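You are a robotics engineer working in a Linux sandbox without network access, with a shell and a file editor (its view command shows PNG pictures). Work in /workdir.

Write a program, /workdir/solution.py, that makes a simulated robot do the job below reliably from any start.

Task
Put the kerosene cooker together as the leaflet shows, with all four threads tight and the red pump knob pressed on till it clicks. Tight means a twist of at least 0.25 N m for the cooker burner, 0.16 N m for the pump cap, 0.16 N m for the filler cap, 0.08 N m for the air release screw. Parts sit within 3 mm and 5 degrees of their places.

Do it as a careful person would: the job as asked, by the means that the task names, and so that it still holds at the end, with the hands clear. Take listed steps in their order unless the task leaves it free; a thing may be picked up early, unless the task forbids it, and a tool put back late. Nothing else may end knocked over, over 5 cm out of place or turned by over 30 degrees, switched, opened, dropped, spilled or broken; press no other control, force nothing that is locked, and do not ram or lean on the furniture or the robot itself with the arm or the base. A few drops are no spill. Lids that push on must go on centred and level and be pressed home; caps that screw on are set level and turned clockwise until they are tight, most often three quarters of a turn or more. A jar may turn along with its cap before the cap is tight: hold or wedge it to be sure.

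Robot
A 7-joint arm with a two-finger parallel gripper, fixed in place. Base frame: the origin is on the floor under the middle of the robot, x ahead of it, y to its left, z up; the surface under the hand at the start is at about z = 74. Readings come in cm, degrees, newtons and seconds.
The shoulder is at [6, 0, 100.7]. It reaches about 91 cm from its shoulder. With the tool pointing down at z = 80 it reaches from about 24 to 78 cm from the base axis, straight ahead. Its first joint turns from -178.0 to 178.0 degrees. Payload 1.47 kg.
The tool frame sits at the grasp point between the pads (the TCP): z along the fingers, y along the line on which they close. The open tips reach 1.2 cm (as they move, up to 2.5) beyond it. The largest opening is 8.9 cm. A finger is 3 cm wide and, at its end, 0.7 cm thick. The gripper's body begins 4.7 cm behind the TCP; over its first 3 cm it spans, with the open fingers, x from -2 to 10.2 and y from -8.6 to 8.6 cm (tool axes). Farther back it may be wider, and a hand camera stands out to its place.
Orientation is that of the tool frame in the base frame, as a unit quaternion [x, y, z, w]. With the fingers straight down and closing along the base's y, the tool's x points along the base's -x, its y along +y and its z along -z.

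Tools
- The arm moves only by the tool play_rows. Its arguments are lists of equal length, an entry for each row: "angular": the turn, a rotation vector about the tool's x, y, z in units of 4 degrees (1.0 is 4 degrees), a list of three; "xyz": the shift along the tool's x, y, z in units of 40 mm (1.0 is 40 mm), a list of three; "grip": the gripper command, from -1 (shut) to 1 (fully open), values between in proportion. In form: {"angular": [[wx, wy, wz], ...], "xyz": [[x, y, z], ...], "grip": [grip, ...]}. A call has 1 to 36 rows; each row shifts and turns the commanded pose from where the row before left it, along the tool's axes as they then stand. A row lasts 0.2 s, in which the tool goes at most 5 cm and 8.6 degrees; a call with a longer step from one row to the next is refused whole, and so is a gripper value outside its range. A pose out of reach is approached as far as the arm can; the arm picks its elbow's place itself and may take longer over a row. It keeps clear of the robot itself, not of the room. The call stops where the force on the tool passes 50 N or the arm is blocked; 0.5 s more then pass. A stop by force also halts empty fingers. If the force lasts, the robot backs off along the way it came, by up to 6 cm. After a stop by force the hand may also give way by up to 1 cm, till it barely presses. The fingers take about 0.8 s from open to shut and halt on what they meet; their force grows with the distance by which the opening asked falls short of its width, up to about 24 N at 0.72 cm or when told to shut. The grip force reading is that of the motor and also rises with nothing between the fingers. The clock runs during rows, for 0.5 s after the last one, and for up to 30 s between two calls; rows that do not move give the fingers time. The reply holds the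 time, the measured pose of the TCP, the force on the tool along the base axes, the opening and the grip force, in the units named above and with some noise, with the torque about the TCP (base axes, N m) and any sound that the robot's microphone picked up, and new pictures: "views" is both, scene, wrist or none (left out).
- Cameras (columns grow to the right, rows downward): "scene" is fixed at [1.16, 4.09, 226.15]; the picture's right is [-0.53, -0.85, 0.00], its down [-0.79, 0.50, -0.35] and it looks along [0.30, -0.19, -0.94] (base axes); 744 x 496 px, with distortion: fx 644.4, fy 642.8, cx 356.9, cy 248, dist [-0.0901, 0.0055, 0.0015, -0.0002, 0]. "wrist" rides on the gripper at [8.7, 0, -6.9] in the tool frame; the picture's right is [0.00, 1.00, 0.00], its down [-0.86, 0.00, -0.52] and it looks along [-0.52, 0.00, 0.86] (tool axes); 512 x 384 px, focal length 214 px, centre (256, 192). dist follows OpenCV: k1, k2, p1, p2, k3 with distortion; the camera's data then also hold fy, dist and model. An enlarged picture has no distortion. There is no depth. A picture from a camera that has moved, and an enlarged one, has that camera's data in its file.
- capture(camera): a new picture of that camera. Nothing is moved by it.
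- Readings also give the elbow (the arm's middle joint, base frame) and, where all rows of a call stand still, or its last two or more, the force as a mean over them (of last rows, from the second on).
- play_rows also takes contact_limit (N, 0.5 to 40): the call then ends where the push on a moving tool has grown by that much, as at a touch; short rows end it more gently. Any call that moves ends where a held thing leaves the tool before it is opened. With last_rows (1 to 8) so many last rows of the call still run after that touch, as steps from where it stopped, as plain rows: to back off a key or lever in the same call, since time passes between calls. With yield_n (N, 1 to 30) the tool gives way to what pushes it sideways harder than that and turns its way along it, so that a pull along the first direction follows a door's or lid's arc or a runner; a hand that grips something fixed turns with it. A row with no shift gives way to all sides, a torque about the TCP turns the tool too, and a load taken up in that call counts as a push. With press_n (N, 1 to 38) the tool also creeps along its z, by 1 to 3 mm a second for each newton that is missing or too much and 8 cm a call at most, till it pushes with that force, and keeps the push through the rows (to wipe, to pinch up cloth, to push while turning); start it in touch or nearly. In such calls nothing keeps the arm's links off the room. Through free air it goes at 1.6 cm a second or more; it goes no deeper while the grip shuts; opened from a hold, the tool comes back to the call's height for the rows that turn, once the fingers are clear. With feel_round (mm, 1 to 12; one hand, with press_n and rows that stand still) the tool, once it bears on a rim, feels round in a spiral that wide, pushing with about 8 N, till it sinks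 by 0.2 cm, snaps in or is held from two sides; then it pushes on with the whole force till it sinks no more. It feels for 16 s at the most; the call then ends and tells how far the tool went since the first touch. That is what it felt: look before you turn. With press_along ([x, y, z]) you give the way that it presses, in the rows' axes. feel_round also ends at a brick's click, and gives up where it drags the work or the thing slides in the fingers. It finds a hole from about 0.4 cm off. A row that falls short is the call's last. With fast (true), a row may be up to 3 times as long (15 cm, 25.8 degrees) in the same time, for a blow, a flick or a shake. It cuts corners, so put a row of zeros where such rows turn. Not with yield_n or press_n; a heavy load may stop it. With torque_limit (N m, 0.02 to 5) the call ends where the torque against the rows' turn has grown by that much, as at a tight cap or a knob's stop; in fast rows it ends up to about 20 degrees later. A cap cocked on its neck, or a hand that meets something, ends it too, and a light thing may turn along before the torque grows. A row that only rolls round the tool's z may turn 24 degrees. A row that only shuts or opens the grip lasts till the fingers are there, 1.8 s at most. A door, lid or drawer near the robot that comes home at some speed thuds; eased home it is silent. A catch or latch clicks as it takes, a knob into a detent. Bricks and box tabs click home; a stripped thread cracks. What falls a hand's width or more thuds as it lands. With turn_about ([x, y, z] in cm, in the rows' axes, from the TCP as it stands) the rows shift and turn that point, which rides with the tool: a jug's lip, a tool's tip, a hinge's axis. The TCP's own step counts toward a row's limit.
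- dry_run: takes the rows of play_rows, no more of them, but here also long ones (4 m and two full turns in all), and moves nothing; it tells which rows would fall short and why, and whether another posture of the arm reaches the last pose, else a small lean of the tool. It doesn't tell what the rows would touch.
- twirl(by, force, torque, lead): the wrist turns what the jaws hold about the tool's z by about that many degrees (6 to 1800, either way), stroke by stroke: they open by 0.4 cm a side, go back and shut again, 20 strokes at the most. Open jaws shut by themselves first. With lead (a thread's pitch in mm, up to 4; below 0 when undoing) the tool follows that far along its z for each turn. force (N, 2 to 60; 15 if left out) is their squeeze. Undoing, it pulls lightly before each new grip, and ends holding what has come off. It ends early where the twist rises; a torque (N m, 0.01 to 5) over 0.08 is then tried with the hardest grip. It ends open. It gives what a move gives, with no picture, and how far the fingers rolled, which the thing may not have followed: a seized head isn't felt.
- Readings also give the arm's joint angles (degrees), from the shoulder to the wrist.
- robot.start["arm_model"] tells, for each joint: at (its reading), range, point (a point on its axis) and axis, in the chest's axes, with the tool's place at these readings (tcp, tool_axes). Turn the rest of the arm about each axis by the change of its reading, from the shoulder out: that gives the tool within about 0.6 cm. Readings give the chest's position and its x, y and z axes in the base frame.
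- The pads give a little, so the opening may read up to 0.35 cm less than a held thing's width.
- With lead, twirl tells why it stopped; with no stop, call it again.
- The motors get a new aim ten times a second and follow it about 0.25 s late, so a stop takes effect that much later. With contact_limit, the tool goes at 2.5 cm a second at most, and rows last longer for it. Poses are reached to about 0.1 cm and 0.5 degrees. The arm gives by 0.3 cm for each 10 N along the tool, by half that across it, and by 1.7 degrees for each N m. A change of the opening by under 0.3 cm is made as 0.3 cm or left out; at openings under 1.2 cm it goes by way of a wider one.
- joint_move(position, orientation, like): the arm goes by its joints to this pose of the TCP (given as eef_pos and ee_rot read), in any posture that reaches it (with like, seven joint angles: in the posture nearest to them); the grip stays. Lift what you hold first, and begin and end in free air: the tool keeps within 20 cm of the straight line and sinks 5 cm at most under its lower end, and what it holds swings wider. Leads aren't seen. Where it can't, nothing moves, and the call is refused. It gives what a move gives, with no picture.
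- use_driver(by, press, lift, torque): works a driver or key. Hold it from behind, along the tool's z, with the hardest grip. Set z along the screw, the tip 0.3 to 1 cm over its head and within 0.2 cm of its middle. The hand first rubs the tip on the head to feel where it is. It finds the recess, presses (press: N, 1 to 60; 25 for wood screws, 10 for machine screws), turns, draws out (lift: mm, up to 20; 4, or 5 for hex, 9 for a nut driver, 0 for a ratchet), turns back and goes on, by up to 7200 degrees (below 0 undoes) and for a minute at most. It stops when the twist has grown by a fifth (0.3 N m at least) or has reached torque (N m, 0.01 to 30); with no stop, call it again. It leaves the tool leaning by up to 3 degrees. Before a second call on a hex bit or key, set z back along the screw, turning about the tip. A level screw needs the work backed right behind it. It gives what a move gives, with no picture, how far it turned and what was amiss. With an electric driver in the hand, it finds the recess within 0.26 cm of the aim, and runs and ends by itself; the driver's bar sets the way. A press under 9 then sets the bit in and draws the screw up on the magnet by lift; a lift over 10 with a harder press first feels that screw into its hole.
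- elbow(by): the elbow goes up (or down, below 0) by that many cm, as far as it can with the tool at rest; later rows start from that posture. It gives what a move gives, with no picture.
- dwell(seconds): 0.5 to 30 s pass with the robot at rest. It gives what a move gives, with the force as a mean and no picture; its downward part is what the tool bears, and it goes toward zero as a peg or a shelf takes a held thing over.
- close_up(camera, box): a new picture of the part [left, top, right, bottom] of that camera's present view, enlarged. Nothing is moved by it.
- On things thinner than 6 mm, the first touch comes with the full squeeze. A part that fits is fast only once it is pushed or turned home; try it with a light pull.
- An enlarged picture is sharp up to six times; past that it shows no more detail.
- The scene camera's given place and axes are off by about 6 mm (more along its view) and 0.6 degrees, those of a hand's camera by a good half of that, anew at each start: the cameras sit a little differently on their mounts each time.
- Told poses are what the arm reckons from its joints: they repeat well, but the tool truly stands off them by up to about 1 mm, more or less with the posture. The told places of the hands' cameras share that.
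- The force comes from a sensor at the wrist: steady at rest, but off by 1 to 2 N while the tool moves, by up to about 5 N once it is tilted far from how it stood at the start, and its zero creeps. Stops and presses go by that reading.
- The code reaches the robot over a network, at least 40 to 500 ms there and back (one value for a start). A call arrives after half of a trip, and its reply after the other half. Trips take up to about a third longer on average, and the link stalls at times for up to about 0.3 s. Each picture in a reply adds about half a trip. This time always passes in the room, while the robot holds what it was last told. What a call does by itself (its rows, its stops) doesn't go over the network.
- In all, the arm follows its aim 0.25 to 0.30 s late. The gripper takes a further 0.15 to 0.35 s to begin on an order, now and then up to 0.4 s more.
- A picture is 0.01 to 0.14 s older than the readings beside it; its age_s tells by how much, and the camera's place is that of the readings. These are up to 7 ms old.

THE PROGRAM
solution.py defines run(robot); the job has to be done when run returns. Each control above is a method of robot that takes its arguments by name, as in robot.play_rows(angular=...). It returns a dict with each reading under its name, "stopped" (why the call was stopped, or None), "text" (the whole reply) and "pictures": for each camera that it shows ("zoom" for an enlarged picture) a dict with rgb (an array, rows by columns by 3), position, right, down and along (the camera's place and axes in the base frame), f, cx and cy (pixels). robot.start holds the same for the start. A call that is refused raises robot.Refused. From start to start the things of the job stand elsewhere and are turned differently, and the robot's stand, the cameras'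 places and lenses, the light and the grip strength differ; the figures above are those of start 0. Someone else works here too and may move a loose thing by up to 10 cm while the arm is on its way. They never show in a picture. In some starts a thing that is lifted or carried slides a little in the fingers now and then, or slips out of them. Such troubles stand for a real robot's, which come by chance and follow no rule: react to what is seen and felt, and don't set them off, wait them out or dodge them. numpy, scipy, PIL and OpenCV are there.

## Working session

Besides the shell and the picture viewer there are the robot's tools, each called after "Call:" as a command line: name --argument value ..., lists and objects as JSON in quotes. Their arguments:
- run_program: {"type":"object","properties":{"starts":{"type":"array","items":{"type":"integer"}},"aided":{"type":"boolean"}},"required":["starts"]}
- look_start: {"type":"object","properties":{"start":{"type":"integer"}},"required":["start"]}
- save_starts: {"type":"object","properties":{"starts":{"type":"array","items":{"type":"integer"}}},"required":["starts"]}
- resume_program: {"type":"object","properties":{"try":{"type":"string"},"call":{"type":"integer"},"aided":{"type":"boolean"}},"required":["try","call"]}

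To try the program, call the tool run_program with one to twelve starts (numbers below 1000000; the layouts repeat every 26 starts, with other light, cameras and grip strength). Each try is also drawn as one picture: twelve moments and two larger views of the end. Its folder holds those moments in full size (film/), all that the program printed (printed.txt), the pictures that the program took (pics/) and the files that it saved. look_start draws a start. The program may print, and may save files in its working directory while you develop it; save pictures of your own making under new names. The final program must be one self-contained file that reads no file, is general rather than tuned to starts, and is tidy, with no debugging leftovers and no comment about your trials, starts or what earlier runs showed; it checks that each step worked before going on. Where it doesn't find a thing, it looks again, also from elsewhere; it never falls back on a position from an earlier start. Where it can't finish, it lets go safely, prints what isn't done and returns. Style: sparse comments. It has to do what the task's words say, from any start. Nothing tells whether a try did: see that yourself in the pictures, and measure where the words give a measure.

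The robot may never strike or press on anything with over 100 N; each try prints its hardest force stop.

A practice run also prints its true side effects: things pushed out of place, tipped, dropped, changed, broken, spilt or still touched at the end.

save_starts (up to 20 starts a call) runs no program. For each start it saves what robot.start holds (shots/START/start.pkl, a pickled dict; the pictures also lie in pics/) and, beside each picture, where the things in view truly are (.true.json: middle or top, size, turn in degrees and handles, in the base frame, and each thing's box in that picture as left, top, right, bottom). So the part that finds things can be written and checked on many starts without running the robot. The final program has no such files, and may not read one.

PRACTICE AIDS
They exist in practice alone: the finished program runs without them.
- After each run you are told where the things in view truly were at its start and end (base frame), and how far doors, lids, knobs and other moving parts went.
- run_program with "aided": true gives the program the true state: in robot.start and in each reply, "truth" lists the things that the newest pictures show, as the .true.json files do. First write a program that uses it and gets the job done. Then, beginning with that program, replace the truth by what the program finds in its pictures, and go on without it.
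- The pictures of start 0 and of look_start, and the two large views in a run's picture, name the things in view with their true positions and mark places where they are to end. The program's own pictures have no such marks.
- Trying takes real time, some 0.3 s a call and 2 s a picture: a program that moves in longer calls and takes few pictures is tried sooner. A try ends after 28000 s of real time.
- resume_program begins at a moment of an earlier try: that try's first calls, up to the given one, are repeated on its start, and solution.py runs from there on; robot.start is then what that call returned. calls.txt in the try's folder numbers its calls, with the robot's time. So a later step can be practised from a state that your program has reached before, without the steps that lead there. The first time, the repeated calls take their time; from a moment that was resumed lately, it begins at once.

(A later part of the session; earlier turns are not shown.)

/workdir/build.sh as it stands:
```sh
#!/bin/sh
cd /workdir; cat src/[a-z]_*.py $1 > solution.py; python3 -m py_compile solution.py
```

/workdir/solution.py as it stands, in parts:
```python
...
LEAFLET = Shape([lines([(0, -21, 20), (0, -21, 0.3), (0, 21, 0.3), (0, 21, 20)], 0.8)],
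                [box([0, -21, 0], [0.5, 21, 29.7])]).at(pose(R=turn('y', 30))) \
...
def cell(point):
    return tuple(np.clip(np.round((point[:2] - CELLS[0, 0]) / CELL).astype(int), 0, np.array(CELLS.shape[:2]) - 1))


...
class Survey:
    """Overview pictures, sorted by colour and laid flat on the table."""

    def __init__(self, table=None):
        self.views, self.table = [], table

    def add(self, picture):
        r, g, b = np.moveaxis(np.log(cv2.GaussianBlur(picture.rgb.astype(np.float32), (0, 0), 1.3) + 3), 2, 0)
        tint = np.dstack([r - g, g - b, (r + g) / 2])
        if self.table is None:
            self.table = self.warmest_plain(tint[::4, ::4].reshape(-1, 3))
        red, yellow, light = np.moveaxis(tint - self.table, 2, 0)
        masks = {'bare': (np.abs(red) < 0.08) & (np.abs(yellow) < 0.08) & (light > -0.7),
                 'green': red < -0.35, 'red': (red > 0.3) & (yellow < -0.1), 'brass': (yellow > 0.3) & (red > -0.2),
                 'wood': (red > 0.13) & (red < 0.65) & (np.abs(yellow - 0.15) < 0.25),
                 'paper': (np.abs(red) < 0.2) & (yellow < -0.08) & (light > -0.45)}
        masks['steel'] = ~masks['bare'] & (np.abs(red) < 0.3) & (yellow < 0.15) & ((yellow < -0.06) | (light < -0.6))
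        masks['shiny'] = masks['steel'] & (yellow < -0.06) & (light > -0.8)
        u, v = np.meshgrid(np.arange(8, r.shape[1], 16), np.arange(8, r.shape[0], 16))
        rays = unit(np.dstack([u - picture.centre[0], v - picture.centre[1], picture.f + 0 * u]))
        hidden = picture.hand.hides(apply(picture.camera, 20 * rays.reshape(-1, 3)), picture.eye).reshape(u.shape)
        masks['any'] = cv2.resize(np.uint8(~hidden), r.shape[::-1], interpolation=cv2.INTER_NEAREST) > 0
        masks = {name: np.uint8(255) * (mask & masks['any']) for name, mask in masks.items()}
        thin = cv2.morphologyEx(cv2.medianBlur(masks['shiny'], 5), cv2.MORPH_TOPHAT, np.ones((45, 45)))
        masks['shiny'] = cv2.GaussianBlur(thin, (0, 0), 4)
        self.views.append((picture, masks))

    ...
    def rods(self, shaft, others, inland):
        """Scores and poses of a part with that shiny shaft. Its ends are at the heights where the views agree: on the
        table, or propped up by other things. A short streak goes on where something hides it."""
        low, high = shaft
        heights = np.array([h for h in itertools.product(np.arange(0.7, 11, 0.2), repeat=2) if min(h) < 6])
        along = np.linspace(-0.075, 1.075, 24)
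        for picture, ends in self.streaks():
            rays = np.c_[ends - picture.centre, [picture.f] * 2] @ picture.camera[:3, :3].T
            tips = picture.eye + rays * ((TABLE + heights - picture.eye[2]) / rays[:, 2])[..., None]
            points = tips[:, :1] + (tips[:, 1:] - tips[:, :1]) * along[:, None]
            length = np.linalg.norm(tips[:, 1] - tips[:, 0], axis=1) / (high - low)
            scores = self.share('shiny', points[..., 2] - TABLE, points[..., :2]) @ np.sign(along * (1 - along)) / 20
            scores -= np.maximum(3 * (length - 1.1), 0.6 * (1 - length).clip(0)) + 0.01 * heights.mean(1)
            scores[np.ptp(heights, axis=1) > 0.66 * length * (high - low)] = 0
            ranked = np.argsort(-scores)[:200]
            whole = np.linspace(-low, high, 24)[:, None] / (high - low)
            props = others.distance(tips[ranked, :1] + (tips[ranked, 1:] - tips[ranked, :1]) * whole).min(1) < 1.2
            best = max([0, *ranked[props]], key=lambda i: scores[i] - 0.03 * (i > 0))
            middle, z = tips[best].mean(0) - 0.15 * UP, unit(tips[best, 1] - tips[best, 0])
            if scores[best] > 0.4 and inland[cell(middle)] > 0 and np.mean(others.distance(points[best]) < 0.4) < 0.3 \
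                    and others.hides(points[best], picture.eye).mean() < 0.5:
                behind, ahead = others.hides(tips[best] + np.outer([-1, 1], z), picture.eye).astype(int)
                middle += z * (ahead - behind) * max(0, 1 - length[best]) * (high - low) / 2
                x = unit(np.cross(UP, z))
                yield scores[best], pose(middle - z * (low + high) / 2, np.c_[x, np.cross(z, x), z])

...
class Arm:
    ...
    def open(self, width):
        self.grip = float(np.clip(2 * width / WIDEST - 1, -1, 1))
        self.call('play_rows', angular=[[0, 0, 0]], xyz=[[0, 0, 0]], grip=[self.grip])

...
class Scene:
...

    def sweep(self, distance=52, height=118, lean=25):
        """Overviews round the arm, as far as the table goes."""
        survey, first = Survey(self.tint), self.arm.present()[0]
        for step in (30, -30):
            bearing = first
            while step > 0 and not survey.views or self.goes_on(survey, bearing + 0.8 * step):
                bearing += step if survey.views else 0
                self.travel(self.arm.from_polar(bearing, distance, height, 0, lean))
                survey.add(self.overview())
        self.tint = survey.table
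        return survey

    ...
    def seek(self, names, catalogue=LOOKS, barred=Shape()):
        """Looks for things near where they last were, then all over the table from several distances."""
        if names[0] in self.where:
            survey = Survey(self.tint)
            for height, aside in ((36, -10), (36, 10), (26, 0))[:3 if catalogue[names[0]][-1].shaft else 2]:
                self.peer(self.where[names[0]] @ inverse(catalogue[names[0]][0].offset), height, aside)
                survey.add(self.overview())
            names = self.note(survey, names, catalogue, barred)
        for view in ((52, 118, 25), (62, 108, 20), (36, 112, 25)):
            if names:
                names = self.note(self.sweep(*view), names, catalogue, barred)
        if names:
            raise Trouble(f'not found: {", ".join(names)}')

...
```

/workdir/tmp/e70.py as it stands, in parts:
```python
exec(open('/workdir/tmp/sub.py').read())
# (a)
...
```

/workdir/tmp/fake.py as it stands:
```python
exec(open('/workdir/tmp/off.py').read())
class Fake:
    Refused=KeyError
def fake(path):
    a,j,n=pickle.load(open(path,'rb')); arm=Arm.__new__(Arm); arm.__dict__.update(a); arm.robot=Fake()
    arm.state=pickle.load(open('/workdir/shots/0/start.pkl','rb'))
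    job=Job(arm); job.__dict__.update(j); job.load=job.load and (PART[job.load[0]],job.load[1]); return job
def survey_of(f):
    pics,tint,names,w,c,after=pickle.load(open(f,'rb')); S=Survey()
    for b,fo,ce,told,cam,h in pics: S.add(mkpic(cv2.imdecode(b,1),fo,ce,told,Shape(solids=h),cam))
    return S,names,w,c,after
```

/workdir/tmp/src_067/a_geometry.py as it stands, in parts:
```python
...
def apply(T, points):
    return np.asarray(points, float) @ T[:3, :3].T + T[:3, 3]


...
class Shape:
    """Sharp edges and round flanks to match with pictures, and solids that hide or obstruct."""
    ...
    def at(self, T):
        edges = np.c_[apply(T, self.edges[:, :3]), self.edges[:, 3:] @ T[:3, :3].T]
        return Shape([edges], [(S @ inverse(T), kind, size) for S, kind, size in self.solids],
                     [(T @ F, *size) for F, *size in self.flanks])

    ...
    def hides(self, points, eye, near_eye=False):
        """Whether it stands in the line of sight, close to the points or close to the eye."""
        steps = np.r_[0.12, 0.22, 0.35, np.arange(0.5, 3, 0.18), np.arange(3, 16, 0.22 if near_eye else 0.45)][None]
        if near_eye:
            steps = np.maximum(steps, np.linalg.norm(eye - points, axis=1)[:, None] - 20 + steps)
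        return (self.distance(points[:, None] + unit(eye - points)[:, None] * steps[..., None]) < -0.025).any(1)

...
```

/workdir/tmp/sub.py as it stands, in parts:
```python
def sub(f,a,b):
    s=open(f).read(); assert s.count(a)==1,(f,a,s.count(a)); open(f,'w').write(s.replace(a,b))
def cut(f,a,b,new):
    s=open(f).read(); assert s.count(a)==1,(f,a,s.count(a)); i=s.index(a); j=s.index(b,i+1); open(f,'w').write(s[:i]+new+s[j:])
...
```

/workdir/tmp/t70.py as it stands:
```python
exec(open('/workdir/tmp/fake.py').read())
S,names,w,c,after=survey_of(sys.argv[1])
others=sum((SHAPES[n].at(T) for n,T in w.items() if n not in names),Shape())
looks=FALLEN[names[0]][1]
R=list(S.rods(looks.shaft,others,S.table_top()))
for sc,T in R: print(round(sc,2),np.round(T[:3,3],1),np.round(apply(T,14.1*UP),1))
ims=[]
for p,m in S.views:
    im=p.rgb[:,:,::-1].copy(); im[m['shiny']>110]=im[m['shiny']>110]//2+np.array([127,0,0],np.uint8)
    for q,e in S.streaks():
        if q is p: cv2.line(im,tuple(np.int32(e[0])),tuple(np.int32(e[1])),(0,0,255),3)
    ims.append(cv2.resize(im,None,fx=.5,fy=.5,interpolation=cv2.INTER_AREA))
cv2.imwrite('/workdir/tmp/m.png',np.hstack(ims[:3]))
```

Call:
run_program --starts '[60,61,62,63,64,65,66,67]' --aided true

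```text
start 60: the program ran to its end; ended at 1203 s after 759 calls; force stops 0; side effects: none; picture: runs/067_start60/film.png
truly, at the start (base frame, cm): kerosene cooker body middle [49.2, -5.4, 80.1], turned -88.0 degrees; spirit cup middle [30.8, 1.8, 74.7], turned -61.0 degrees; inner burner cap middle [30.5, 8.7, 75.2], turned 21.0 degrees; outer burner cap middle [32.1, 27.2, 75.6], turned -93.0 degrees; wind ring middle [35.2, 18.2, 75.3], turned 23.0 degrees; cooker leg middle [61.5, 31.3, 81.6], turned -86.0 degrees; cooker leg middle [61.9, 26.0, 81.6], turned -86.0 degrees; cooker leg middle [62.3, 20.7, 81.6], turned -86.0 degrees; cooker leg middle [62.7, 15.4, 81.6], turned -86.0 degrees; pan support middle [53.3, -46.4, 75.0], turned 168.0 degrees; pump plunger middle [35.7, -27.5, 79.5], turned -113.0 degrees; cooker burner middle [39.7, 39.2, 76.9], turned 145.0 degrees; pump cap middle [29.8, -15.7, 74.7], turned -118.0 degrees; pump knob middle [35.0, -53.9, 75.0], turned -22.0 degrees; filler cap middle [31.0, -40.0, 74.8], turned 4.0 degrees; air release screw middle [46.6, -32.5, 74.7], turned 151.0 degrees
truly, at the end (base frame, cm): kerosene cooker body middle [49.2, -5.4, 80.1], turned -88.0 degrees; spirit cup middle [30.8, 1.8, 74.7], turned -61.0 degrees; inner burner cap middle [30.5, 8.7, 75.2], turned 21.0 degrees; outer burner cap middle [32.1, 27.2, 75.6], turned -93.0 degrees; wind ring middle [35.2, 18.2, 75.3], turned 23.0 degrees; cooker leg middle [56.7, -5.8, 82.2], turned 21.0 degrees; cooker leg middle [41.7, -6.3, 82.2], turned 133.0 degrees; cooker leg middle [56.3, 9.1, 82.2], turned 94.0 degrees; cooker leg middle [41.3, 8.7, 82.2], turned -63.0 degrees; pan support middle [49.1, 1.4, 89.0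], turned -178.0 degrees; pump plunger middle [55.6, -15.6, 84.9], turned -105.0 degrees; cooker burner middle [39.7, 39.2, 76.9], turned 145.0 degrees; pump cap middle [29.8, -15.7, 74.7], turned -118.0 degrees; pump knob middle [35.0, -53.9, 75.0], turned -22.0 degrees; filler cap middle [31.0, -40.0, 74.8], turned 4.0 degrees; air release screw middle [46.6, -32.5, 74.7], turned 151.0 degrees

start 61: the program ran to its end; ended at 1873 s after 1276 calls; force stops 0; side effects: none; picture: runs/067_start61/film.png
truly, at the start (base frame, cm): kerosene cooker body middle [34.4, 46.4, 80.1], turned -35.0 degrees; spirit cup middle [-9.4, 63.8, 74.7], turned 150.0 degrees; inner burner cap middle [12.3, 42.5, 75.2], turned -149.0 degrees; outer burner cap middle [-1.1, 54.7, 75.6], turned 158.0 degrees; wind ring middle [5.1, 47.4, 75.3], turned -157.0 degrees; cooker leg middle [7.2, 72.3, 81.6], turned -16.0 degrees; cooker leg middle [12.3, 70.8, 81.6], turned -16.0 degrees; cooker leg middle [17.4, 69.3, 81.6], turned -16.0 degrees; cooker leg middle [22.5, 67.8, 81.6], turned -16.0 degrees; pan support middle [56.4, 23.8, 75.0], turned 123.0 degrees; pump plunger middle [40.6, 15.4, 79.5], turned -34.0 degrees; cooker burner middle [17.5, 39.0, 76.9], turned 135.0 degrees; pump cap middle [53.8, 7.0, 74.7], turned 147.0 degrees; pump knob middle [29.5, 19.6, 75.0], turned -68.0 degrees; filler cap middle [24.2, 25.2, 74.8], turned 35.0 degrees; air release screw middle [47.4, 5.6, 74.7], turned -160.0 degrees
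truly, at the end (base frame, cm): kerosene cooker body middle [34.4, 46.4, 80.1], turned -35.0 degrees; spirit cup middle [-9.4, 63.8, 74.7], turned 150.0 degrees; inner burner cap middle [12.3, 42.5, 75.2], turned -149.0 degrees; outer burner cap middle [-1.1, 54.7, 75.6], turned 158.0 degrees; wind ring middle [5.1, 47.4, 75.3], turned -157.0 degrees; cooker leg middle [39.3, 52.1, 82.2], turned -41.0 degrees; cooker leg middle [30.8, 39.7, 82.3], turned 42.0 degrees; cooker leg middle [27.0, 60.6, 82.2], turned -35.0 degrees; cooker leg middle [18.5, 48.3, 82.2], turned 103.0 degrees; pan support middle [28.9, 50.1, 89.0], turned 146.0 degrees; pump plunger middle [58.5, 36.2, 74.8], turned 77.0 degrees; cooker burner middle [17.5, 39.0, 76.9], turned 135.0 degrees; pump cap middle [53.8, 7.0, 74.7], turned 147.0 degrees; pump knob middle [29.5, 19.6, 75.0], turned -68.0 degrees; filler cap middle [24.2, 25.2, 74.8], turned 35.0 degrees; air release screw middle [47.4, 5.6, 74.7], turned -160.0 degrees

start 62: the program ran to its end; ended at 2094 s after 1238 calls; force stops 0; side effects: none; picture: runs/067_start62/film.png
truly, at the start (base frame, cm): kerosene cooker body middle [42.0, 43.9, 80.1], turned -42.0 degrees; spirit cup middle [21.3, 53.6, 74.7], turned 133.0 degrees; inner burner cap middle [3.6, 53.6, 75.2], turned 56.0 degrees; outer burner cap middle [11.9, 46.9, 75.6], turned 18.0 degrees; wind ring middle [29.8, 31.3, 75.3], turned -48.0 degrees; cooker leg middle [4.4, 71.3, 81.6], turned -38.0 degrees; cooker leg middle [8.5, 68.1, 81.6], turned -38.0 degrees; cooker leg middle [12.8, 64.7, 81.6], turned -38.0 degrees; cooker leg middle [16.9, 61.4, 81.6], turned -38.0 degrees; pan support middle [68.8, 22.0, 75.0], turned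 26.0 degrees; pump plunger middle [49.9, 14.5, 79.5], turned -79.0 degrees; cooker burner middle [23.1, 69.7, 76.9], turned -164.0 degrees; pump cap middle [55.0, 4.1, 74.7], turned 140.0 degrees; pump knob middle [34.1, 12.1, 75.0], turned 7.0 degrees; filler cap middle [34.5, 21.6, 74.8], turned 53.0 degrees; air release screw middle [40.0, 16.0, 74.7], turned 128.0 degrees
truly, at the end (base frame, cm): kerosene cooker body middle [42.0, 43.9, 80.1], turned -42.0 degrees; spirit cup middle [21.3, 53.6, 74.7], turned 133.0 degrees; inner burner cap middle [3.6, 53.6, 75.2], turned 56.0 degrees; outer burner cap middle [11.9, 46.9, 75.6], turned 18.0 degrees; wind ring middle [29.8, 31.3, 75.3], turned -48.0 degrees; cooker leg middle [47.5, 49.0, 82.2], turned -143.0 degrees; cooker leg middle [37.5, 37.8, 82.2], turned -167.0 degrees; cooker leg middle [32.5, 68.8, 74.6], turned -97.0 degrees; cooker leg middle [26.3, 47.8, 82.2], turned -84.0 degrees; pan support middle [68.8, 22.0, 75.0], turned 26.0 degrees; pump plunger middle [53.8, 41.5, 84.9], turned -41.0 degrees; cooker burner middle [23.1, 69.7, 76.9], turned -164.0 degrees; pump knob middle [34.1, 12.1, 75.0], turned 7.0 degrees; filler cap middle [34.5, 21.6, 74.8], turned 53.0 degrees; air release screw middle [40.0, 16.0, 74.7], turned 128.0 degrees; leaflet middle [53.5, 67.8, 87.3], turned -45.0 degrees

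start 63: the program ran to its end; ended at 1794 s after 1165 calls; force stops 0; side effects: none; picture: runs/067_start63/film.png
truly, at the start (base frame, cm): kerosene cooker body middle [44.9, 43.1, 80.1], turned -55.0 degrees; spirit cup middle [40.8, 22.5, 74.7], turned 69.0 degrees; inner burner cap middle [18.2, 52.9, 75.2], turned -119.0 degrees; outer burner cap middle [11.8, 62.8, 75.6], turned -85.0 degrees; wind ring middle [24.9, 72.1, 75.3], turned -27.0 degrees; cooker leg middle [13.5, 72.1, 81.6], turned -45.0 degrees; cooker leg middle [17.3, 68.4, 81.6], turned -45.0 degrees; cooker leg middle [21.1, 64.5, 81.6], turned -45.0 degrees; cooker leg middle [24.8, 60.8, 81.6], turned -45.0 degrees; pan support middle [67.4, 18.7, 75.0], turned 138.0 degrees; pump plunger middle [52.5, 10.7, 79.5], turned -28.0 degrees; cooker burner middle [2.5, 58.3, 76.9], turned 168.0 degrees; pump cap middle [57.6, -1.6, 74.7], turned 28.0 degrees; pump knob middle [48.0, 17.5, 75.0], turned -20.0 degrees; filler cap middle [49.5, 2.8, 74.8], turned -81.0 degrees; air release screw middle [70.3, 3.1, 74.7], turned 3.0 degrees
truly, at the end (base frame, cm): kerosene cooker body middle [44.9, 43.1, 80.1], turned -55.0 degrees; spirit cup middle [40.8, 22.5, 74.7], turned 69.0 degrees; inner burner cap middle [18.2, 52.9, 75.2], turned -119.0 degrees; outer burner cap middle [11.8, 62.8, 75.6], turned -85.0 degrees; wind ring middle [24.9, 72.1, 75.3], turned -27.0 degrees; cooker leg middle [51.5, 46.8, 82.2], turned -75.0 degrees; cooker leg middle [39.1, 38.2, 82.2], turned 15.0 degrees; cooker leg middle [42.9, 59.1, 82.2], turned -158.0 degrees; cooker leg middle [14.1, 38.4, 74.6], turned 147.0 degrees; pan support middle [67.4, 18.7, 75.0], turned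 138.0 degrees; pump plunger middle [55.8, 37.9, 84.9], turned 113.0 degrees; cooker burner middle [2.5, 58.3, 76.9], turned 168.0 degrees; pump cap middle [57.6, -1.6, 74.7], turned 28.0 degrees; pump knob middle [48.1, 17.3, 75.0], turned -20.0 degrees; filler cap middle [49.5, 2.8, 74.8], turned -81.0 degrees; air release screw middle [70.3, 3.1, 74.7], turned 3.0 degrees

start 64: the program ran to its end; ended at 1918 s after 1089 calls; force stops 0; side effects: none; picture: runs/067_start64/film.png
truly, at the start (base frame, cm): kerosene cooker body middle [53.4, -8.1, 80.1], turned -101.0 degrees; spirit cup middle [38.7, 45.3, 74.7], turned -130.0 degrees; inner burner cap middle [36.2, 9.9, 75.2], turned -141.0 degrees; outer burner cap middle [57.2, 32.8, 75.6], turned -159.0 degrees; wind ring middle [37.9, 20.9, 75.3], turned -104.0 degrees; cooker leg middle [50.2, 31.0, 81.6], turned -91.0 degrees; cooker leg middle [50.1, 25.7, 81.6], turned -91.0 degrees; cooker leg middle [50.1, 20.3, 81.6], turned -91.0 degrees; cooker leg middle [50.0, 15.0, 81.6], turned -91.0 degrees; pan support middle [61.8, -42.3, 75.0], turned -82.0 degrees; pump plunger middle [46.1, -31.0, 79.5], turned -111.0 degrees; cooker burner middle [59.4, 15.4, 76.9], turned 87.0 degrees; pump cap middle [42.2, -49.6, 74.7], turned 12.0 degrees; pump knob middle [32.6, -34.0, 75.0], turned 23.0 degrees; filler cap middle [37.7, -29.8, 74.8], turned -92.0 degrees; air release screw middle [30.5, -21.6, 74.7], turned 115.0 degrees
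truly, at the end (base frame, cm): kerosene cooker body middle [53.4, -8.1, 80.1], turned -101.0 degrees; spirit cup middle [38.7, 45.3, 74.7], turned -130.0 degrees; inner burner cap middle [36.2, 9.9, 75.2], turned -141.0 degrees; outer burner cap middle [57.2, 32.8, 75.6], turned -159.0 degrees; wind ring middle [37.9, 20.9, 75.3], turned -104.0 degrees; cooker leg middle [54.0, 20.3, 74.6], turned -180.0 degrees; cooker leg middle [45.9, -7.4, 82.2], turned -175.0 degrees; cooker leg middle [63.5, 4.5, 82.2], turned -163.0 degrees; cooker leg middle [48.8, 7.3, 82.2], turned -79.0 degrees; pan support middle [61.8, -42.3, 75.0], turned -82.0 degrees; pump plunger middle [57.3, -19.5, 84.9], turned -38.0 degrees; cooker burner middle [59.4, 15.3, 76.9], turned 86.0 degrees; pump cap middle [42.2, -49.6, 74.7], turned 12.0 degrees; pump knob middle [32.6, -34.0, 75.0], turned 23.0 degrees; filler cap middle [37.7, -29.8, 74.8], turned -92.0 degrees; air release screw middle [30.5, -21.6, 74.7], turned 115.0 degrees

start 65: the program ran to its end; ended at 2052 s after 1621 calls; force stops 0; side effects: none; picture: runs/067_start65/film.png
truly, at the start (base frame, cm): kerosene cooker body middle [41.4, -29.1, 80.1], turned -45.0 degrees; spirit cup middle [31.6, -9.1, 74.7], turned -136.0 degrees; inner burner cap middle [53.9, -14.1, 75.2], turned 17.0 degrees; outer burner cap middle [87.8, -3.6, 75.6], turned -106.0 degrees; wind ring middle [43.8, -5.0, 75.3], turned -172.0 degrees; cooker leg middle [73.1, -2.1, 81.6], turned -113.0 degrees; cooker leg middle [71.0, -7.0, 81.6], turned -113.0 degrees; cooker leg middle [68.8, -12.0, 81.6], turned -113.0 degrees; cooker leg middle [66.7, -16.8, 81.6], turned -113.0 degrees; pan support middle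 [18.8, -62.7, 75.0], turned -139.0 degrees; pump plunger middle [21.6, -38.0, 79.5], turned -159.0 degrees; cooker burner middle [60.5, 6.7, 76.9], turned -107.0 degrees; pump cap middle [16.5, -44.0, 74.7], turned 119.0 degrees; pump knob middle [11.9, -33.9, 75.0], turned 152.0 degrees; filler cap middle [5.0, -44.8, 74.8], turned -97.0 degrees; air release screw middle [27.4, -48.3, 74.7], turned -147.0 degrees
truly, at the end (base frame, cm): kerosene cooker body middle [41.4, -29.1, 80.1], turned -45.0 degrees; spirit cup middle [31.6, -9.1, 74.7], turned -136.0 degrees; inner burner cap middle [50.0, -11.9, 75.2], turned 16.0 degrees; outer burner cap middle [87.8, -3.6, 75.6], turned -106.0 degrees; wind ring middle [43.8, -5.0, 75.3], turned -172.0 degrees; cooker leg middle [54.9, -22.7, 74.9], turned 151.0 degrees; cooker leg middle [36.6, -34.9, 82.2], turned 77.0 degrees; cooker leg middle [26.1, -24.2, 82.2], turned -34.0 degrees; pan support middle [18.8, -62.7, 75.0], turned -139.0 degrees; pump plunger middle [33.9, -44.9, 74.8], turned 162.0 degrees; cooker burner middle [60.5, 6.7, 76.9], turned -107.0 degrees; pump cap middle [16.5, -44.0, 74.7], turned 119.0 degrees; pump knob middle [11.9, -33.9, 75.0], turned 152.0 degrees; filler cap middle [5.0, -44.8, 74.8], turned -97.0 degrees; air release screw middle [27.4, -48.3, 74.7], turned -147.0 degrees; wooden leg holder middle [69.9, -9.5, 75.8], turned -114.0 degrees

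start 66: the program ran to its end; ended at 1601 s after 1119 calls; force stops 0; side effects: none; picture: runs/067_start66/film.png
truly, at the start (base frame, cm): kerosene cooker body middle [39.5, 40.9, 80.1], turned -133.0 degrees; spirit cup middle [13.8, 39.2, 74.7], turned -106.0 degrees; inner burner cap middle [34.5, 58.2, 75.2], turned 148.0 degrees; outer burner cap middle [3.0, 57.1, 75.6], turned 27.0 degrees; wind ring middle [6.3, 68.0, 75.3], turned -124.0 degrees; cooker leg middle [16.2, 61.3, 81.6], turned -51.0 degrees; cooker leg middle [19.6, 57.2, 81.6], turned -51.0 degrees; cooker leg middle [23.0, 53.0, 81.6], turned -51.0 degrees; cooker leg middle [26.3, 48.9, 81.6], turned -51.0 degrees; pan support middle [60.7, 18.9, 75.0], turned -24.0 degrees; pump plunger middle [47.0, 8.4, 79.5], turned -38.0 degrees; cooker burner middle [22.2, 28.5, 76.9], turned -31.0 degrees; pump cap middle [50.6, 1.6, 74.7], turned 89.0 degrees; pump knob middle [32.8, 18.1, 75.0], turned 132.0 degrees; filler cap middle [35.1, 13.2, 74.8], turned 145.0 degrees; air release screw middle [65.1, -13.7, 74.7], turned 84.0 degrees
truly, at the end (base frame, cm): kerosene cooker body middle [39.5, 40.9, 80.1], turned -133.0 degrees; spirit cup middle [13.8, 39.2, 74.7], turned -106.0 degrees; inner burner cap middle [34.9, 59.6, 75.2], turned 154.0 degrees; outer burner cap middle [9.1, 59.9, 75.6], turned 30.0 degrees; wind ring middle [6.3, 68.0, 75.3], turned -124.0 degrees; cooker leg middle [44.5, 35.2, 82.2], turned -166.0 degrees; cooker leg middle [33.5, 45.4, 82.2], turned 73.0 degrees; cooker leg middle [54.7, 46.3, 82.3], turned -100.0 degrees; cooker leg middle [43.7, 56.5, 82.3], turned 96.0 degrees; pan support middle [44.1, 45.9, 89.0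], turned 47.0 degrees; pump plunger middle [36.8, 29.1, 84.9], turned 54.0 degrees; cooker burner middle [22.2, 28.5, 76.9], turned -31.0 degrees; pump cap middle [50.6, 1.6, 74.7], turned 89.0 degrees; pump knob middle [32.8, 18.1, 75.0], turned 132.0 degrees; filler cap middle [35.1, 13.2, 74.8], turned 145.0 degrees; air release screw middle [65.1, -13.7, 74.7], turned 84.0 degrees

start 67: the program ran to its end; ended at 2072 s after 1415 calls; force stops 0; side effects: none; picture: runs/067_start67/film.png
truly, at the start (base frame, cm): kerosene cooker body middle [39.0, 41.6, 80.1], turned 131.0 degrees; spirit cup middle [23.5, 28.7, 74.7], turned -117.0 degrees; inner burner cap middle [14.4, 37.7, 75.2], turned 108.0 degrees; outer burner cap middle [8.2, 47.8, 75.6], turned 61.0 degrees; wind ring middle [-5.9, 57.5, 75.3], turned 169.0 degrees; cooker leg middle [7.8, 65.7, 81.6], turned -47.0 degrees; cooker leg middle [11.4, 61.8, 81.6], turned -47.0 degrees; cooker leg middle [15.1, 57.9, 81.6], turned -47.0 degrees; cooker leg middle [18.7, 54.0, 81.6], turned -47.0 degrees; pan support middle [65.3, 17.8, 75.0], turned 150.0 degrees; pump plunger middle [34.7, 15.7, 79.5], turned -42.0 degrees; cooker burner middle [27.6, 65.7, 76.9], turned -114.0 degrees; pump cap middle [29.8, 21.4, 74.7], turned -12.0 degrees; pump knob middle [53.7, 28.8, 75.0], turned -108.0 degrees; filler cap middle [48.1, 3.9, 74.8], turned 130.0 degrees; air release screw middle [66.7, -0.2, 74.7], turned -155.0 degrees
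truly, at the end (base frame, cm): kerosene cooker body middle [39.0, 41.6, 80.1], turned 131.0 degrees; spirit cup middle [23.5, 28.7, 74.7], turned -117.0 degrees; inner burner cap middle [14.4, 37.7, 75.2], turned 108.0 degrees; outer burner cap middle [8.2, 47.8, 75.6], turned 61.0 degrees; wind ring middle [-5.9, 57.5, 75.3], turned 169.0 degrees; cooker leg middle [25.4, 51.1, 80.6], turned -37.0 degrees; cooker leg middle [44.2, 47.1, 82.2], turned 179.0 degrees; cooker leg middle [42.7, 26.0, 82.2], turned -15.0 degrees; cooker leg middle [54.0, 35.8, 82.2], turned -106.0 degrees; pan support middle [65.3, 17.8, 75.0], turned 150.0 degrees; pump plunger middle [27.7, 45.6, 84.9], turned 82.0 degrees; cooker burner middle [27.6, 65.7, 76.9], turned -114.0 degrees; pump cap middle [29.8, 21.4, 74.7], turned -12.0 degrees; pump knob middle [48.0, 16.2, 75.0], turned -117.0 degrees; filler cap middle [48.1, 3.9, 74.8], turned 130.0 degrees; air release screw middle [66.7, -0.2, 74.7], turned -155.0 degrees
```

```bash
cd /workdir && for d in runs/067_start*; do echo "${d##*_}: ok $(grep RESULT $d/log.txt | grep -v 'pan support' | grep -c '=> ok')"; grep RESULT $d/log.txt | grep FAILED | cut -c8-140; done; cat tmp/sec.py
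```

```text
start60: ok 5
start61: ok 4
plunger tilt 91 cz 0.8 gap 10.3 went 15 => FAILED the plunger is not where it was 450 s
start62: ok 4
leg 2 tilt 90 cz 0.6 gap 7.3 went 9 => FAILED search 537 s
start63: ok 4
leg 1 tilt 90 cz 0.6 gap 3.0 went 2 => FAILED search 555 s
start64: ok 4
leg 4 tilt 90 cz 0.6 gap 0.9 went 8 => FAILED something is in the way (stopped in row 11: the fo 226 s
start65: ok 3
leg 4 tilt 90 cz 0.6 gap 3.8 went 5 => FAILED search 535 s
plunger tilt 0 cz 5.5 gap 1.8 went 6 => FAILED the plunger is not where it was 659 s
start66: ok 5
start67: ok 4
leg 4 tilt 23 cz 6.7 gap 0.7 went 5 => FAILED the leg 4 is not where it was 619 s
import sys,re
run,part=sys.argv[1:3]; a=int(sys.argv[3]) if len(sys.argv)>3 else 0; n=int(sys.argv[4]) if len(sys.argv)>4 else 40; W=int(sys.argv[5]) if len(sys.argv)>5 else 150
L=open(f'/workdir/runs/{run}/log.txt').read().split('\n'); on=False; out=[]; call=0; seen=False
for l in L:
    if l=='== '+part: on=True
    if not on: continue
    if l.startswith('RESULT') or l.startswith('Traceback'): out.append(l); break
    if l.startswith('DROP'): out=[]
    m=re.match(r'    \. (\d+) [\d.]+s (\w+) (\d*) (\{.*?\})? ?(\[.*?\]) F (\[.*?\]) M \[.*?\] o ([-\d.]+) [-\d.]+ (\[\'q.*?\])? ?(.*)',l)
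    if m:
        call=m[1]
        if m[9].strip() and 'elbow'!=m[2]: out.append(f' .{m[1]} {m[3]}r {m[5]} F{m[6]} o{m[7]} {m[9][2:62]}')
        continue
    if l.startswith('## saved') or l.startswith('-- viewpoint'): continue
    l=re.sub(r' [\d.]+cpu','',l).replace('score ','').replace(part,'@').replace(', ',',').replace('!! TROUBLE',f'!! #{call}')
    out.append(l)
print('\n'.join(x[:W] for x in out[a:a+n]))
```

```bash
cd /workdir; for a in "61 plunger" "62 leg_2" "63 leg_1"; do set -- $a; echo "--- $a"; python3 tmp/sec.py 067_start$1 "$(echo $2|tr _ ' ')" 0 22 125; done
```

```text
--- 61 plunger
DROP @ tilt 91 cz 0.8 gap 10.3 went 15 at [58.5,36.2,74.8] inbody [32.0,5.0]
@: the @ is not where it was
!! #984 the @ is not where it was
  fit 80 @ 0.07 n 128 x [0.62,0.62] at [47.05,45.88,80.0]
-- note 1018 missing [] {'@': [49.9,60.9,-152,115]}
  fit 81 @@ 0.18 n 323 x [-0.29,-0.29,-0.66] at [50.45,60.39,78.61] tilt 115
  fit 82 @@ 0.43 n 111 x [0.49,-0.71,-0.0] at [44.98,71.14,72.62] tilt 65
-- free_spot @ [59.2,-2.8]
-- plan @ ((0,-6),[58.0,77.0,78.0,70.0,-5.0,-21.0])
  fit 83 @@ 0.04 n 58 x [-1.2,-0.77,-8.65] at [44.11,70.52,72.62] tilt 65
@: the @ is not where it was
!! #1031 the @ is not where it was
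-- note 1058 missing [] {'@': [47.5,63.5,58,128]}
  fit 84 @@ 0.19 n 322 x [0.3,-0.45,-0.41] at [47.1,64.02,80.45] tilt 128
  fit 85 @@ 0.39 n 161 x [-0.25,-0.35,-0.43] at [56.28,58.19,72.2] tilt 52
-- free_spot @ [59.2,-2.8]
-- plan @ ((0,-6),[53.0,75.0,79.0,-100.0,-41.0,18.0])
@: the @ is not where it was
!! #1070 the @ is not where it was
-- note 1096 missing [] {'@': [49.6,65.6,28,50]}
  fit 86 @@ 0.34 n 173 x [0.03,-0.39,-0.23] at [49.7,65.5,70.81] tilt 50
  fit 87 @@ 0.16 n 343 x [0.12,0.24,0.65] at [53.88,57.44,79.24] tilt 130
--- 62 leg_2
DROP @ tilt 90 cz 0.6 gap 7.3 went 9 at [32.5,68.8,74.6] inbody [-17.0,12.0]
@: the @ is not where it was
!! #262 the @ is not where it was
  fit 20 leg 1 0.1 n 203 x [0.62,0.19] at [36.89,59.17,75.2]
-- note 297 missing [] {'@': [40.5,65.9,-106,95]}
-- free_spot @ [63.9,-3.0]
-- plan @ ((0,0),[68.0,73.0,80.0,-82.0,5.0,15.0])
@: the @ is not where it was
!! #314 the @ is not where it was
-- note 340 missing [] {'@': [56.7,49.3,0,0]}
  fit 21 leg 1 0.23 n 233 x [-1.2,0.01] at [55.84,50.21,74.0]
-- note 372 missing ['@'] {}
-- note 405 missing [] {'@': [41.1,66.0,-100,82]}
-- free_spot @ [63.9,-3.0]
-- plan @ ((0,0),[67.0,72.0,81.0,-79.0,-8.0,15.0])
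@: the @ is not where it was
!! #425 the @ is not where it was
-- note 452 missing ['@'] {}
-- note 485 missing ['@'] {}
-- note 518 missing [] {'@': [23.5,69.0,88,126]}
-- free_spot @ [50.6,9.3]
-- plan @ ((0,5.5),[74.0,71.0,84.0,-85.0,-37.0,12.0])
--- 63 leg_1
DROP @ tilt 90 cz 0.6 gap 3.0 went 2 at [30.1,54.6,74.6] inbody [-11.0,-6.0]
@: the @ is not where it was
!! #81 the @ is not where it was
  fit 3 @ 0.09 n 186 x [0.54,-0.06] at [31.09,50.55,75.2]
-- note 107 missing [] {'holder': [19.1,66.5,135,0]}
  fit 4 @ 0.06 n 184 x [-0.21,-0.22] at [24.54,60.57,74.6]
  fit 5 @ 0.13 n 218 x [-0.61,2.79] at [24.14,63.57,77.6]
-- note 146 missing [] {'@': [32.5,61.4,-19,90]}
-- free_spot @ [22.1,49.5]
-- plan @ ((0,0),[66.0,60.0,77.0,4.0,-0.0,-0.0])
  fit 6 @ 0.54 n 81 x [0.04] at [22.03,49.5,79.6] tilt 90
  fit 7 @ 0.54 n 81 x [0.04,0.01,0.32] at [22.03,49.5,79.57] tilt 90
  fit 8 @ 0.53 n 81 x [-0.08,0.04,-0.02,0.18] at [22.0,49.42,79.56] tilt 90
 .170 10r [19.92, 42.87, 76.71] F[-0.1, -0.6, 0.1] o1.16 stopped in row 8: the force on the tool change']
-- note 198 missing [] {'@': [22.1,49.6,-18,90]}
 .221 16r [20.65, 45.37, 87.33] F[0.2, -0.3, 0.0] o0.0 stopped in row 16: the held thing left the tool; the command
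@: the @ is not where it was
!! #223 the @ is not where it was
-- note 249 missing [] {'@': [19.3,46.6,-32,90]}
-- note 283 missing ['@'] {}
-- note 324 missing [] {'@': [8.1,40.5,0,0]}
  fit 9 @ 0.16 n 234 x [1.07,-1.14] at [9.07,39.29,74.0]
```

```bash
cd /workdir && ./build.sh; python3 tmp/t70.py runs/067_start61/n1018_1.pkl; cp tmp/m.png tmp/m1.png; python3 tmp/t70.py runs/067_start62/n0297_1.pkl; cp tmp/m.png tmp/m2.png;  python3 tmp/t70.py runs/067_start63/n0249_1.pkl; cp tmp/m.png tmp/m3.png; python3 - <<'E'
import cv2,numpy as np
ims=[cv2.imread(f'/workdir/tmp/m{i}.png')[:400] for i in (1,2,3)]
cv2.imwrite('/workdir/tmp/m.png',np.vstack(ims))
E
```

```text
0.68 [66.2 34.  74.6] [52.6 37.6 74.6]
0.75 [49.8 60.8 78.8] [44.  72.1 72.7]
0.61 [66.4 34.1 74.6] [52.7 37.4 74.6]
0.6 [50.3 65.2 72.4] [52.9 54.8 81.5]
0.61 [17.9 25.2 74.6] [ 7.3 34.6 74.6]
0.7 [66.3 33.9 74.6] [52.7 37.5 74.6]
0.52 [68.  44.3 72.9] [58.2 50.6 80.7]
0.43 [41.6 66.9 74.6] [27.9 70.2 74.6]
0.43 [40.4 65.8 78.3] [26.9 69.6 76.8]
0.63 [19.3 46.6 74.6] [11.7 34.7 74.6]
0.63 [19.5 46.6 74.6] [11.7 34.8 74.6]
0.64 [18.2 44.6 74.6] [10.5 32.8 74.6]
```

View /workdir/tmp/m.png

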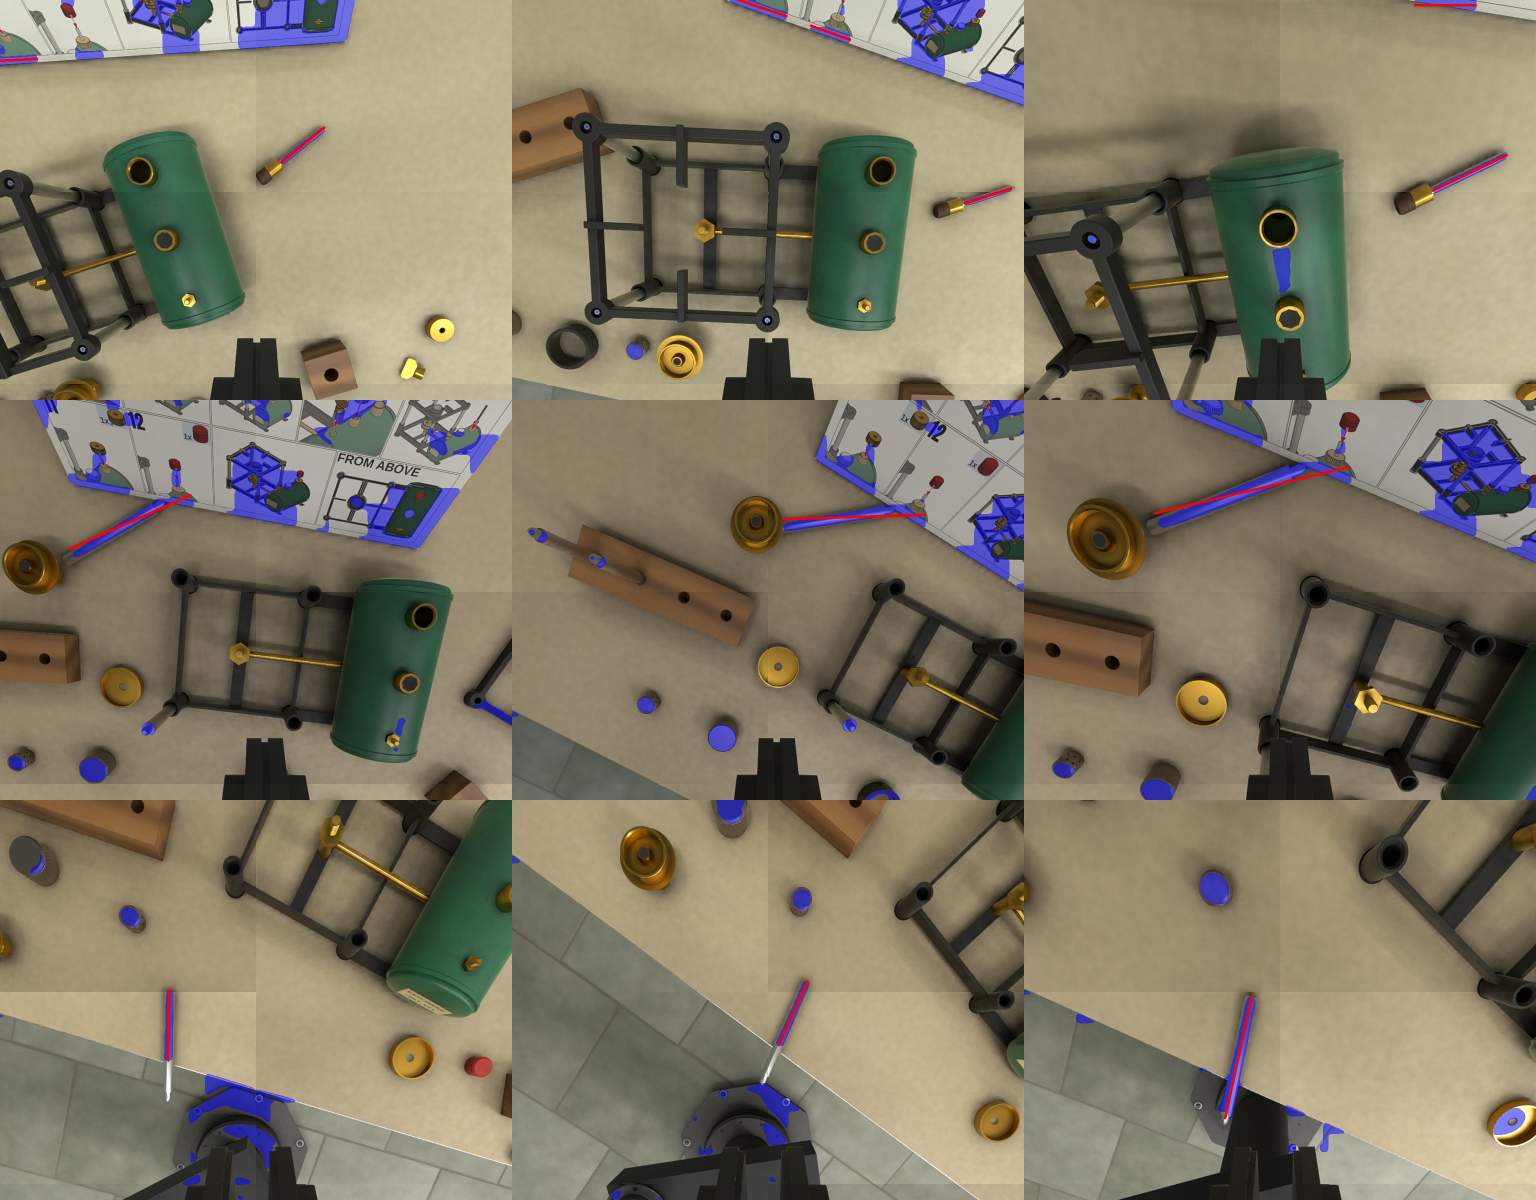

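```bash
cd /workdir && cat > tmp/e71.py <<'E'
exec(open('/workdir/tmp/sub.py').read())
sub(D,'''    """Overview pictures, sorted by colour and laid flat on the table."""

    def __init__(self, table=None):
        self.views, self.table = [], table
''','''    """Overview pictures, sorted by colour and laid flat on the table. The print on the page is not taken for metal."""

    def __init__(self, table=None, page=Shape()):
        self.views, self.table, self.page = [], table, page
''')
cut(D,"        hidden = picture.hand.hides(","        masks = {name: np.uint8(255)",'''        hand, page = (np.uint8(shape.hides(apply(picture.camera, far * rays.reshape(-1, 3)), picture.eye))
                      .reshape(u.shape) for shape, far in ((picture.hand, 20), (self.page, 100)))
        masks['any'] = cv2.resize(hand, r.shape[::-1], interpolation=cv2.INTER_NEAREST) == 0
        masks['shiny'] &= cv2.resize(page * 255, r.shape[::-1]) == 0
''')
sub(D,"""                behind, ahead = others.hides(tips[best] + np.outer([-1, 1], z), picture.eye).astype(int)
""","""                behind, ahead = (int(others.hides(p[None], picture.eye)[0] or inland[cell(p)] < 0)
                                 for p in tips[best] + np.outer([-1.5, 1.5], z))
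""")
sub(D,"A short streak goes on where something hides it.","A short streak goes on out of sight, or over the table's edge.")
sub(G,"    def sweep(self, distance","""    def survey(self):
        return Survey(self.tint, LEAFLET.at(self.where['leaflet']) if 'leaflet' in self.where else Shape())

    def sweep(self, distance""")
sub(G,"survey, first = Survey(self.tint), self","survey, first = self.survey(), self")
sub(G,"            survey = Survey(self.tint)\n","            survey = self.survey()\n")
sub('/workdir/tmp/fake.py',"S=Survey()","S=Survey(None,LEAFLET.at(w['leaflet']) if 'leaflet' in w else Shape())")
E
python3 tmp/e71.py; ./build.sh; awk 'length>120' solution.py; grep -n "def hides" -A16 src/a_geometry.py; for f in 067_start61/n1018 067_start62/n0297 067_start63/n0249 063_start169/n0098; do echo $f; python3 tmp/t70.py runs/${f}_1.pkl; done;  for a in "64 leg_4" "65 leg_4"; do set -- $a; echo "--- $a"; python3 tmp/sec.py 067_start$1 "$(echo $2|tr _ ' ')" 0 20 125; done
```

```text
158:    def hides(self, points, eye, near_eye=False):
159-        """Whether it stands in the line of sight, close to the points or close to the eye."""
160-        steps = np.r_[0.12, 0.22, 0.35, np.arange(0.5, 3, 0.18), np.arange(3, 16, 0.22 if near_eye else 0.45)][None]
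161-        if near_eye:
162-            steps = np.maximum(steps, np.linalg.norm(eye - points, axis=1)[:, None] - 20 + steps)
163-        return (self.distance(points[:, None] + unit(eye - points)[:, None] * steps[..., None]) < -0.025).any(1)
164-
165-    def outline(self, eye):
166-        """Points and tangents of the edges that face the eye."""
167-        edges = [self.edges]
168-        for F, radius, low, high in self.flanks:
169-            e = apply(inverse(F), eye)
170-            spread = np.degrees(np.arccos(min(1, radius / np.hypot(e[0], e[1]))))
171-            for side in (-spread, spread):
172-                R = turn('z', heading(e) + side)
173-                edges.append(lines(apply(F, [R @ [radius, 0, low], R @ [radius, 0, high]]),
174-                                   max(0.12, (high - low) / 25)))
067_start61/n1018
0.68 [66.2 34.  74.6] [52.6 37.6 74.6]
0.75 [49.8 60.8 78.8] [44.  72.1 72.7]
0.61 [66.4 34.1 74.6] [52.7 37.4 74.6]
0.6 [50.3 65.2 72.4] [52.9 54.8 81.5]
0.61 [17.9 25.2 74.6] [ 7.3 34.6 74.6]
0.7 [66.3 33.9 74.6] [52.7 37.5 74.6]
0.52 [68.  44.3 72.9] [58.2 50.6 80.7]
067_start62/n0297
0.43 [41.6 66.9 74.6] [27.9 70.2 74.6]
0.43 [40.4 65.8 78.3] [26.9 69.6 76.8]
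067_start63/n0249
0.63 [17.8 44.3 74.6] [10.3 32.4 74.6]
0.63 [18.  44.2 74.6] [10.2 32.5 74.6]
0.64 [17.9 44.3 74.6] [10.3 32.4 74.6]
063_start169/n0098
0.49 [ 57.8 -23.6  74.6] [ 47.4 -30.8  80.9]
0.49 [ 57.9 -23.7  74.6] [ 46.8 -31.7  77.8]
0.51 [ 57.8 -23.6  74.6] [ 47.1 -32.4  77.2]
--- 64 leg_4
DROP @ tilt 90 cz 0.6 gap 0.9 went 8 at [54.0,20.3,74.6] inbody [-21.0,-5.0]
@: the @ is not where it was
!! #760 the @ is not where it was
-- note 787 missing [] {'@': [54.1,27.4,-1,90]}
-- free_spot @ [40.8,38.7]
-- plan @ ((0,0),[23.0,53.0,77.0,66.0,-0.0,15.0])
 .800 11r [54.76, 20.44, 79.7] F[-0.1, -0.4, -0.4] o1.98 stopped in row 11: the force on the tool chang']
@: something is in the way (stopped in row 11: the force on the tool changed by as much as was asked)
!! #800 something is in the way (stopped in row 11: the force on the tool changed by as much as was asked)
-- free_spot @ [40.8,38.7]
-- plan @ ((0,3),[26.0,54.0,77.0,64.0,-0.0,15.0])
 .805 11r [54.73, 23.41, 79.68] F[0.0, -0.7, 0.2] o1.98 stopped in row 11: the force on the tool chang']
@: something is in the way (stopped in row 11: the force on the tool changed by as much as was asked)
!! #805 something is in the way (stopped in row 11: the force on the tool changed by as much as was asked)
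-- free_spot @ [40.8,38.7]
-- plan @ ((0,5.5),[28.0,55.0,77.0,61.0,-0.0,15.0])
 .810 11r [54.74, 25.93, 79.7] F[0.3, -1.1, 0.5] o1.98 stopped in row 11: the force on the tool chang']
@: something is in the way (stopped in row 11: the force on the tool changed by as much as was asked)
!! #810 something is in the way (stopped in row 11: the force on the tool changed by as much as was asked)
-- free_spot @ [40.8,38.7]
--- 65 leg_4
DROP @ tilt 90 cz 0.6 gap 3.8 went 5 at [61.9,-10.6,74.6] inbody [8.0,28.0]
@: the @ is not where it was
!! #586 the @ is not where it was
-- note 604 missing [] {'holder': [69.9,-9.4,66,0]}
  fit 51 leg 1 0.08 n 186 x [0.06,-0.04] at [73.13,-2.12,74.6]
  fit 52 leg 1 0.12 n 234 x [-2.82,-0.45] at [70.25,-2.53,77.6]
-- note 643 missing [] {'@': [64.4,-3.9,-22,90]}
-- free_spot @ [60.9,2.9]
-- plan @ ((0,0),[-11.0,57.0,77.0,79.0,0.0,-0.0])
  fit 53 leg 1 0.44 n 73 x [0.04] at [60.97,2.89,79.59] tilt 90
  fit 54 leg 1 0.51 n 79 x [0.02,-0.15,1.85] at [60.96,2.86,79.22] tilt 88
  fit 55 leg 1 0.52 n 73 x [0.08,0.04,0.04,0.49] at [61.04,2.89,79.56] tilt 89
 .668 10r [53.94, 2.53, 76.85] F[-0.9, -0.4, 1.1] o1.16 stopped in row 8: the force on the tool change']
-- note 695 missing [] {'@': [60.9,3.0,-87,90]}
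  fit 56 leg 1 0.61 n 78 x [0.01] at [54.52,2.64,77.83]
  fit 57 leg 1 0.6 n 76 x [0.01,-0.01,0.1] at [54.51,2.64,77.82]
  fit 58 leg 1 0.49 n 79 x [-0.21,0.0,0.11,-2.32] at [54.63,2.64,77.91]
 .722 10r [56.47, 2.74, 83.37] F[-0.1, -0.4, 1.3] o1.16 stopped in row 7: the force on the tool change']
-- plan @ ((0,0),[3.0,49.0,87.0,0.0,-0.0,-0.0])
  fit 59 leg 1 0.72 n 116 x [-0.15,0.06] at [54.33,2.68,74.0]
```

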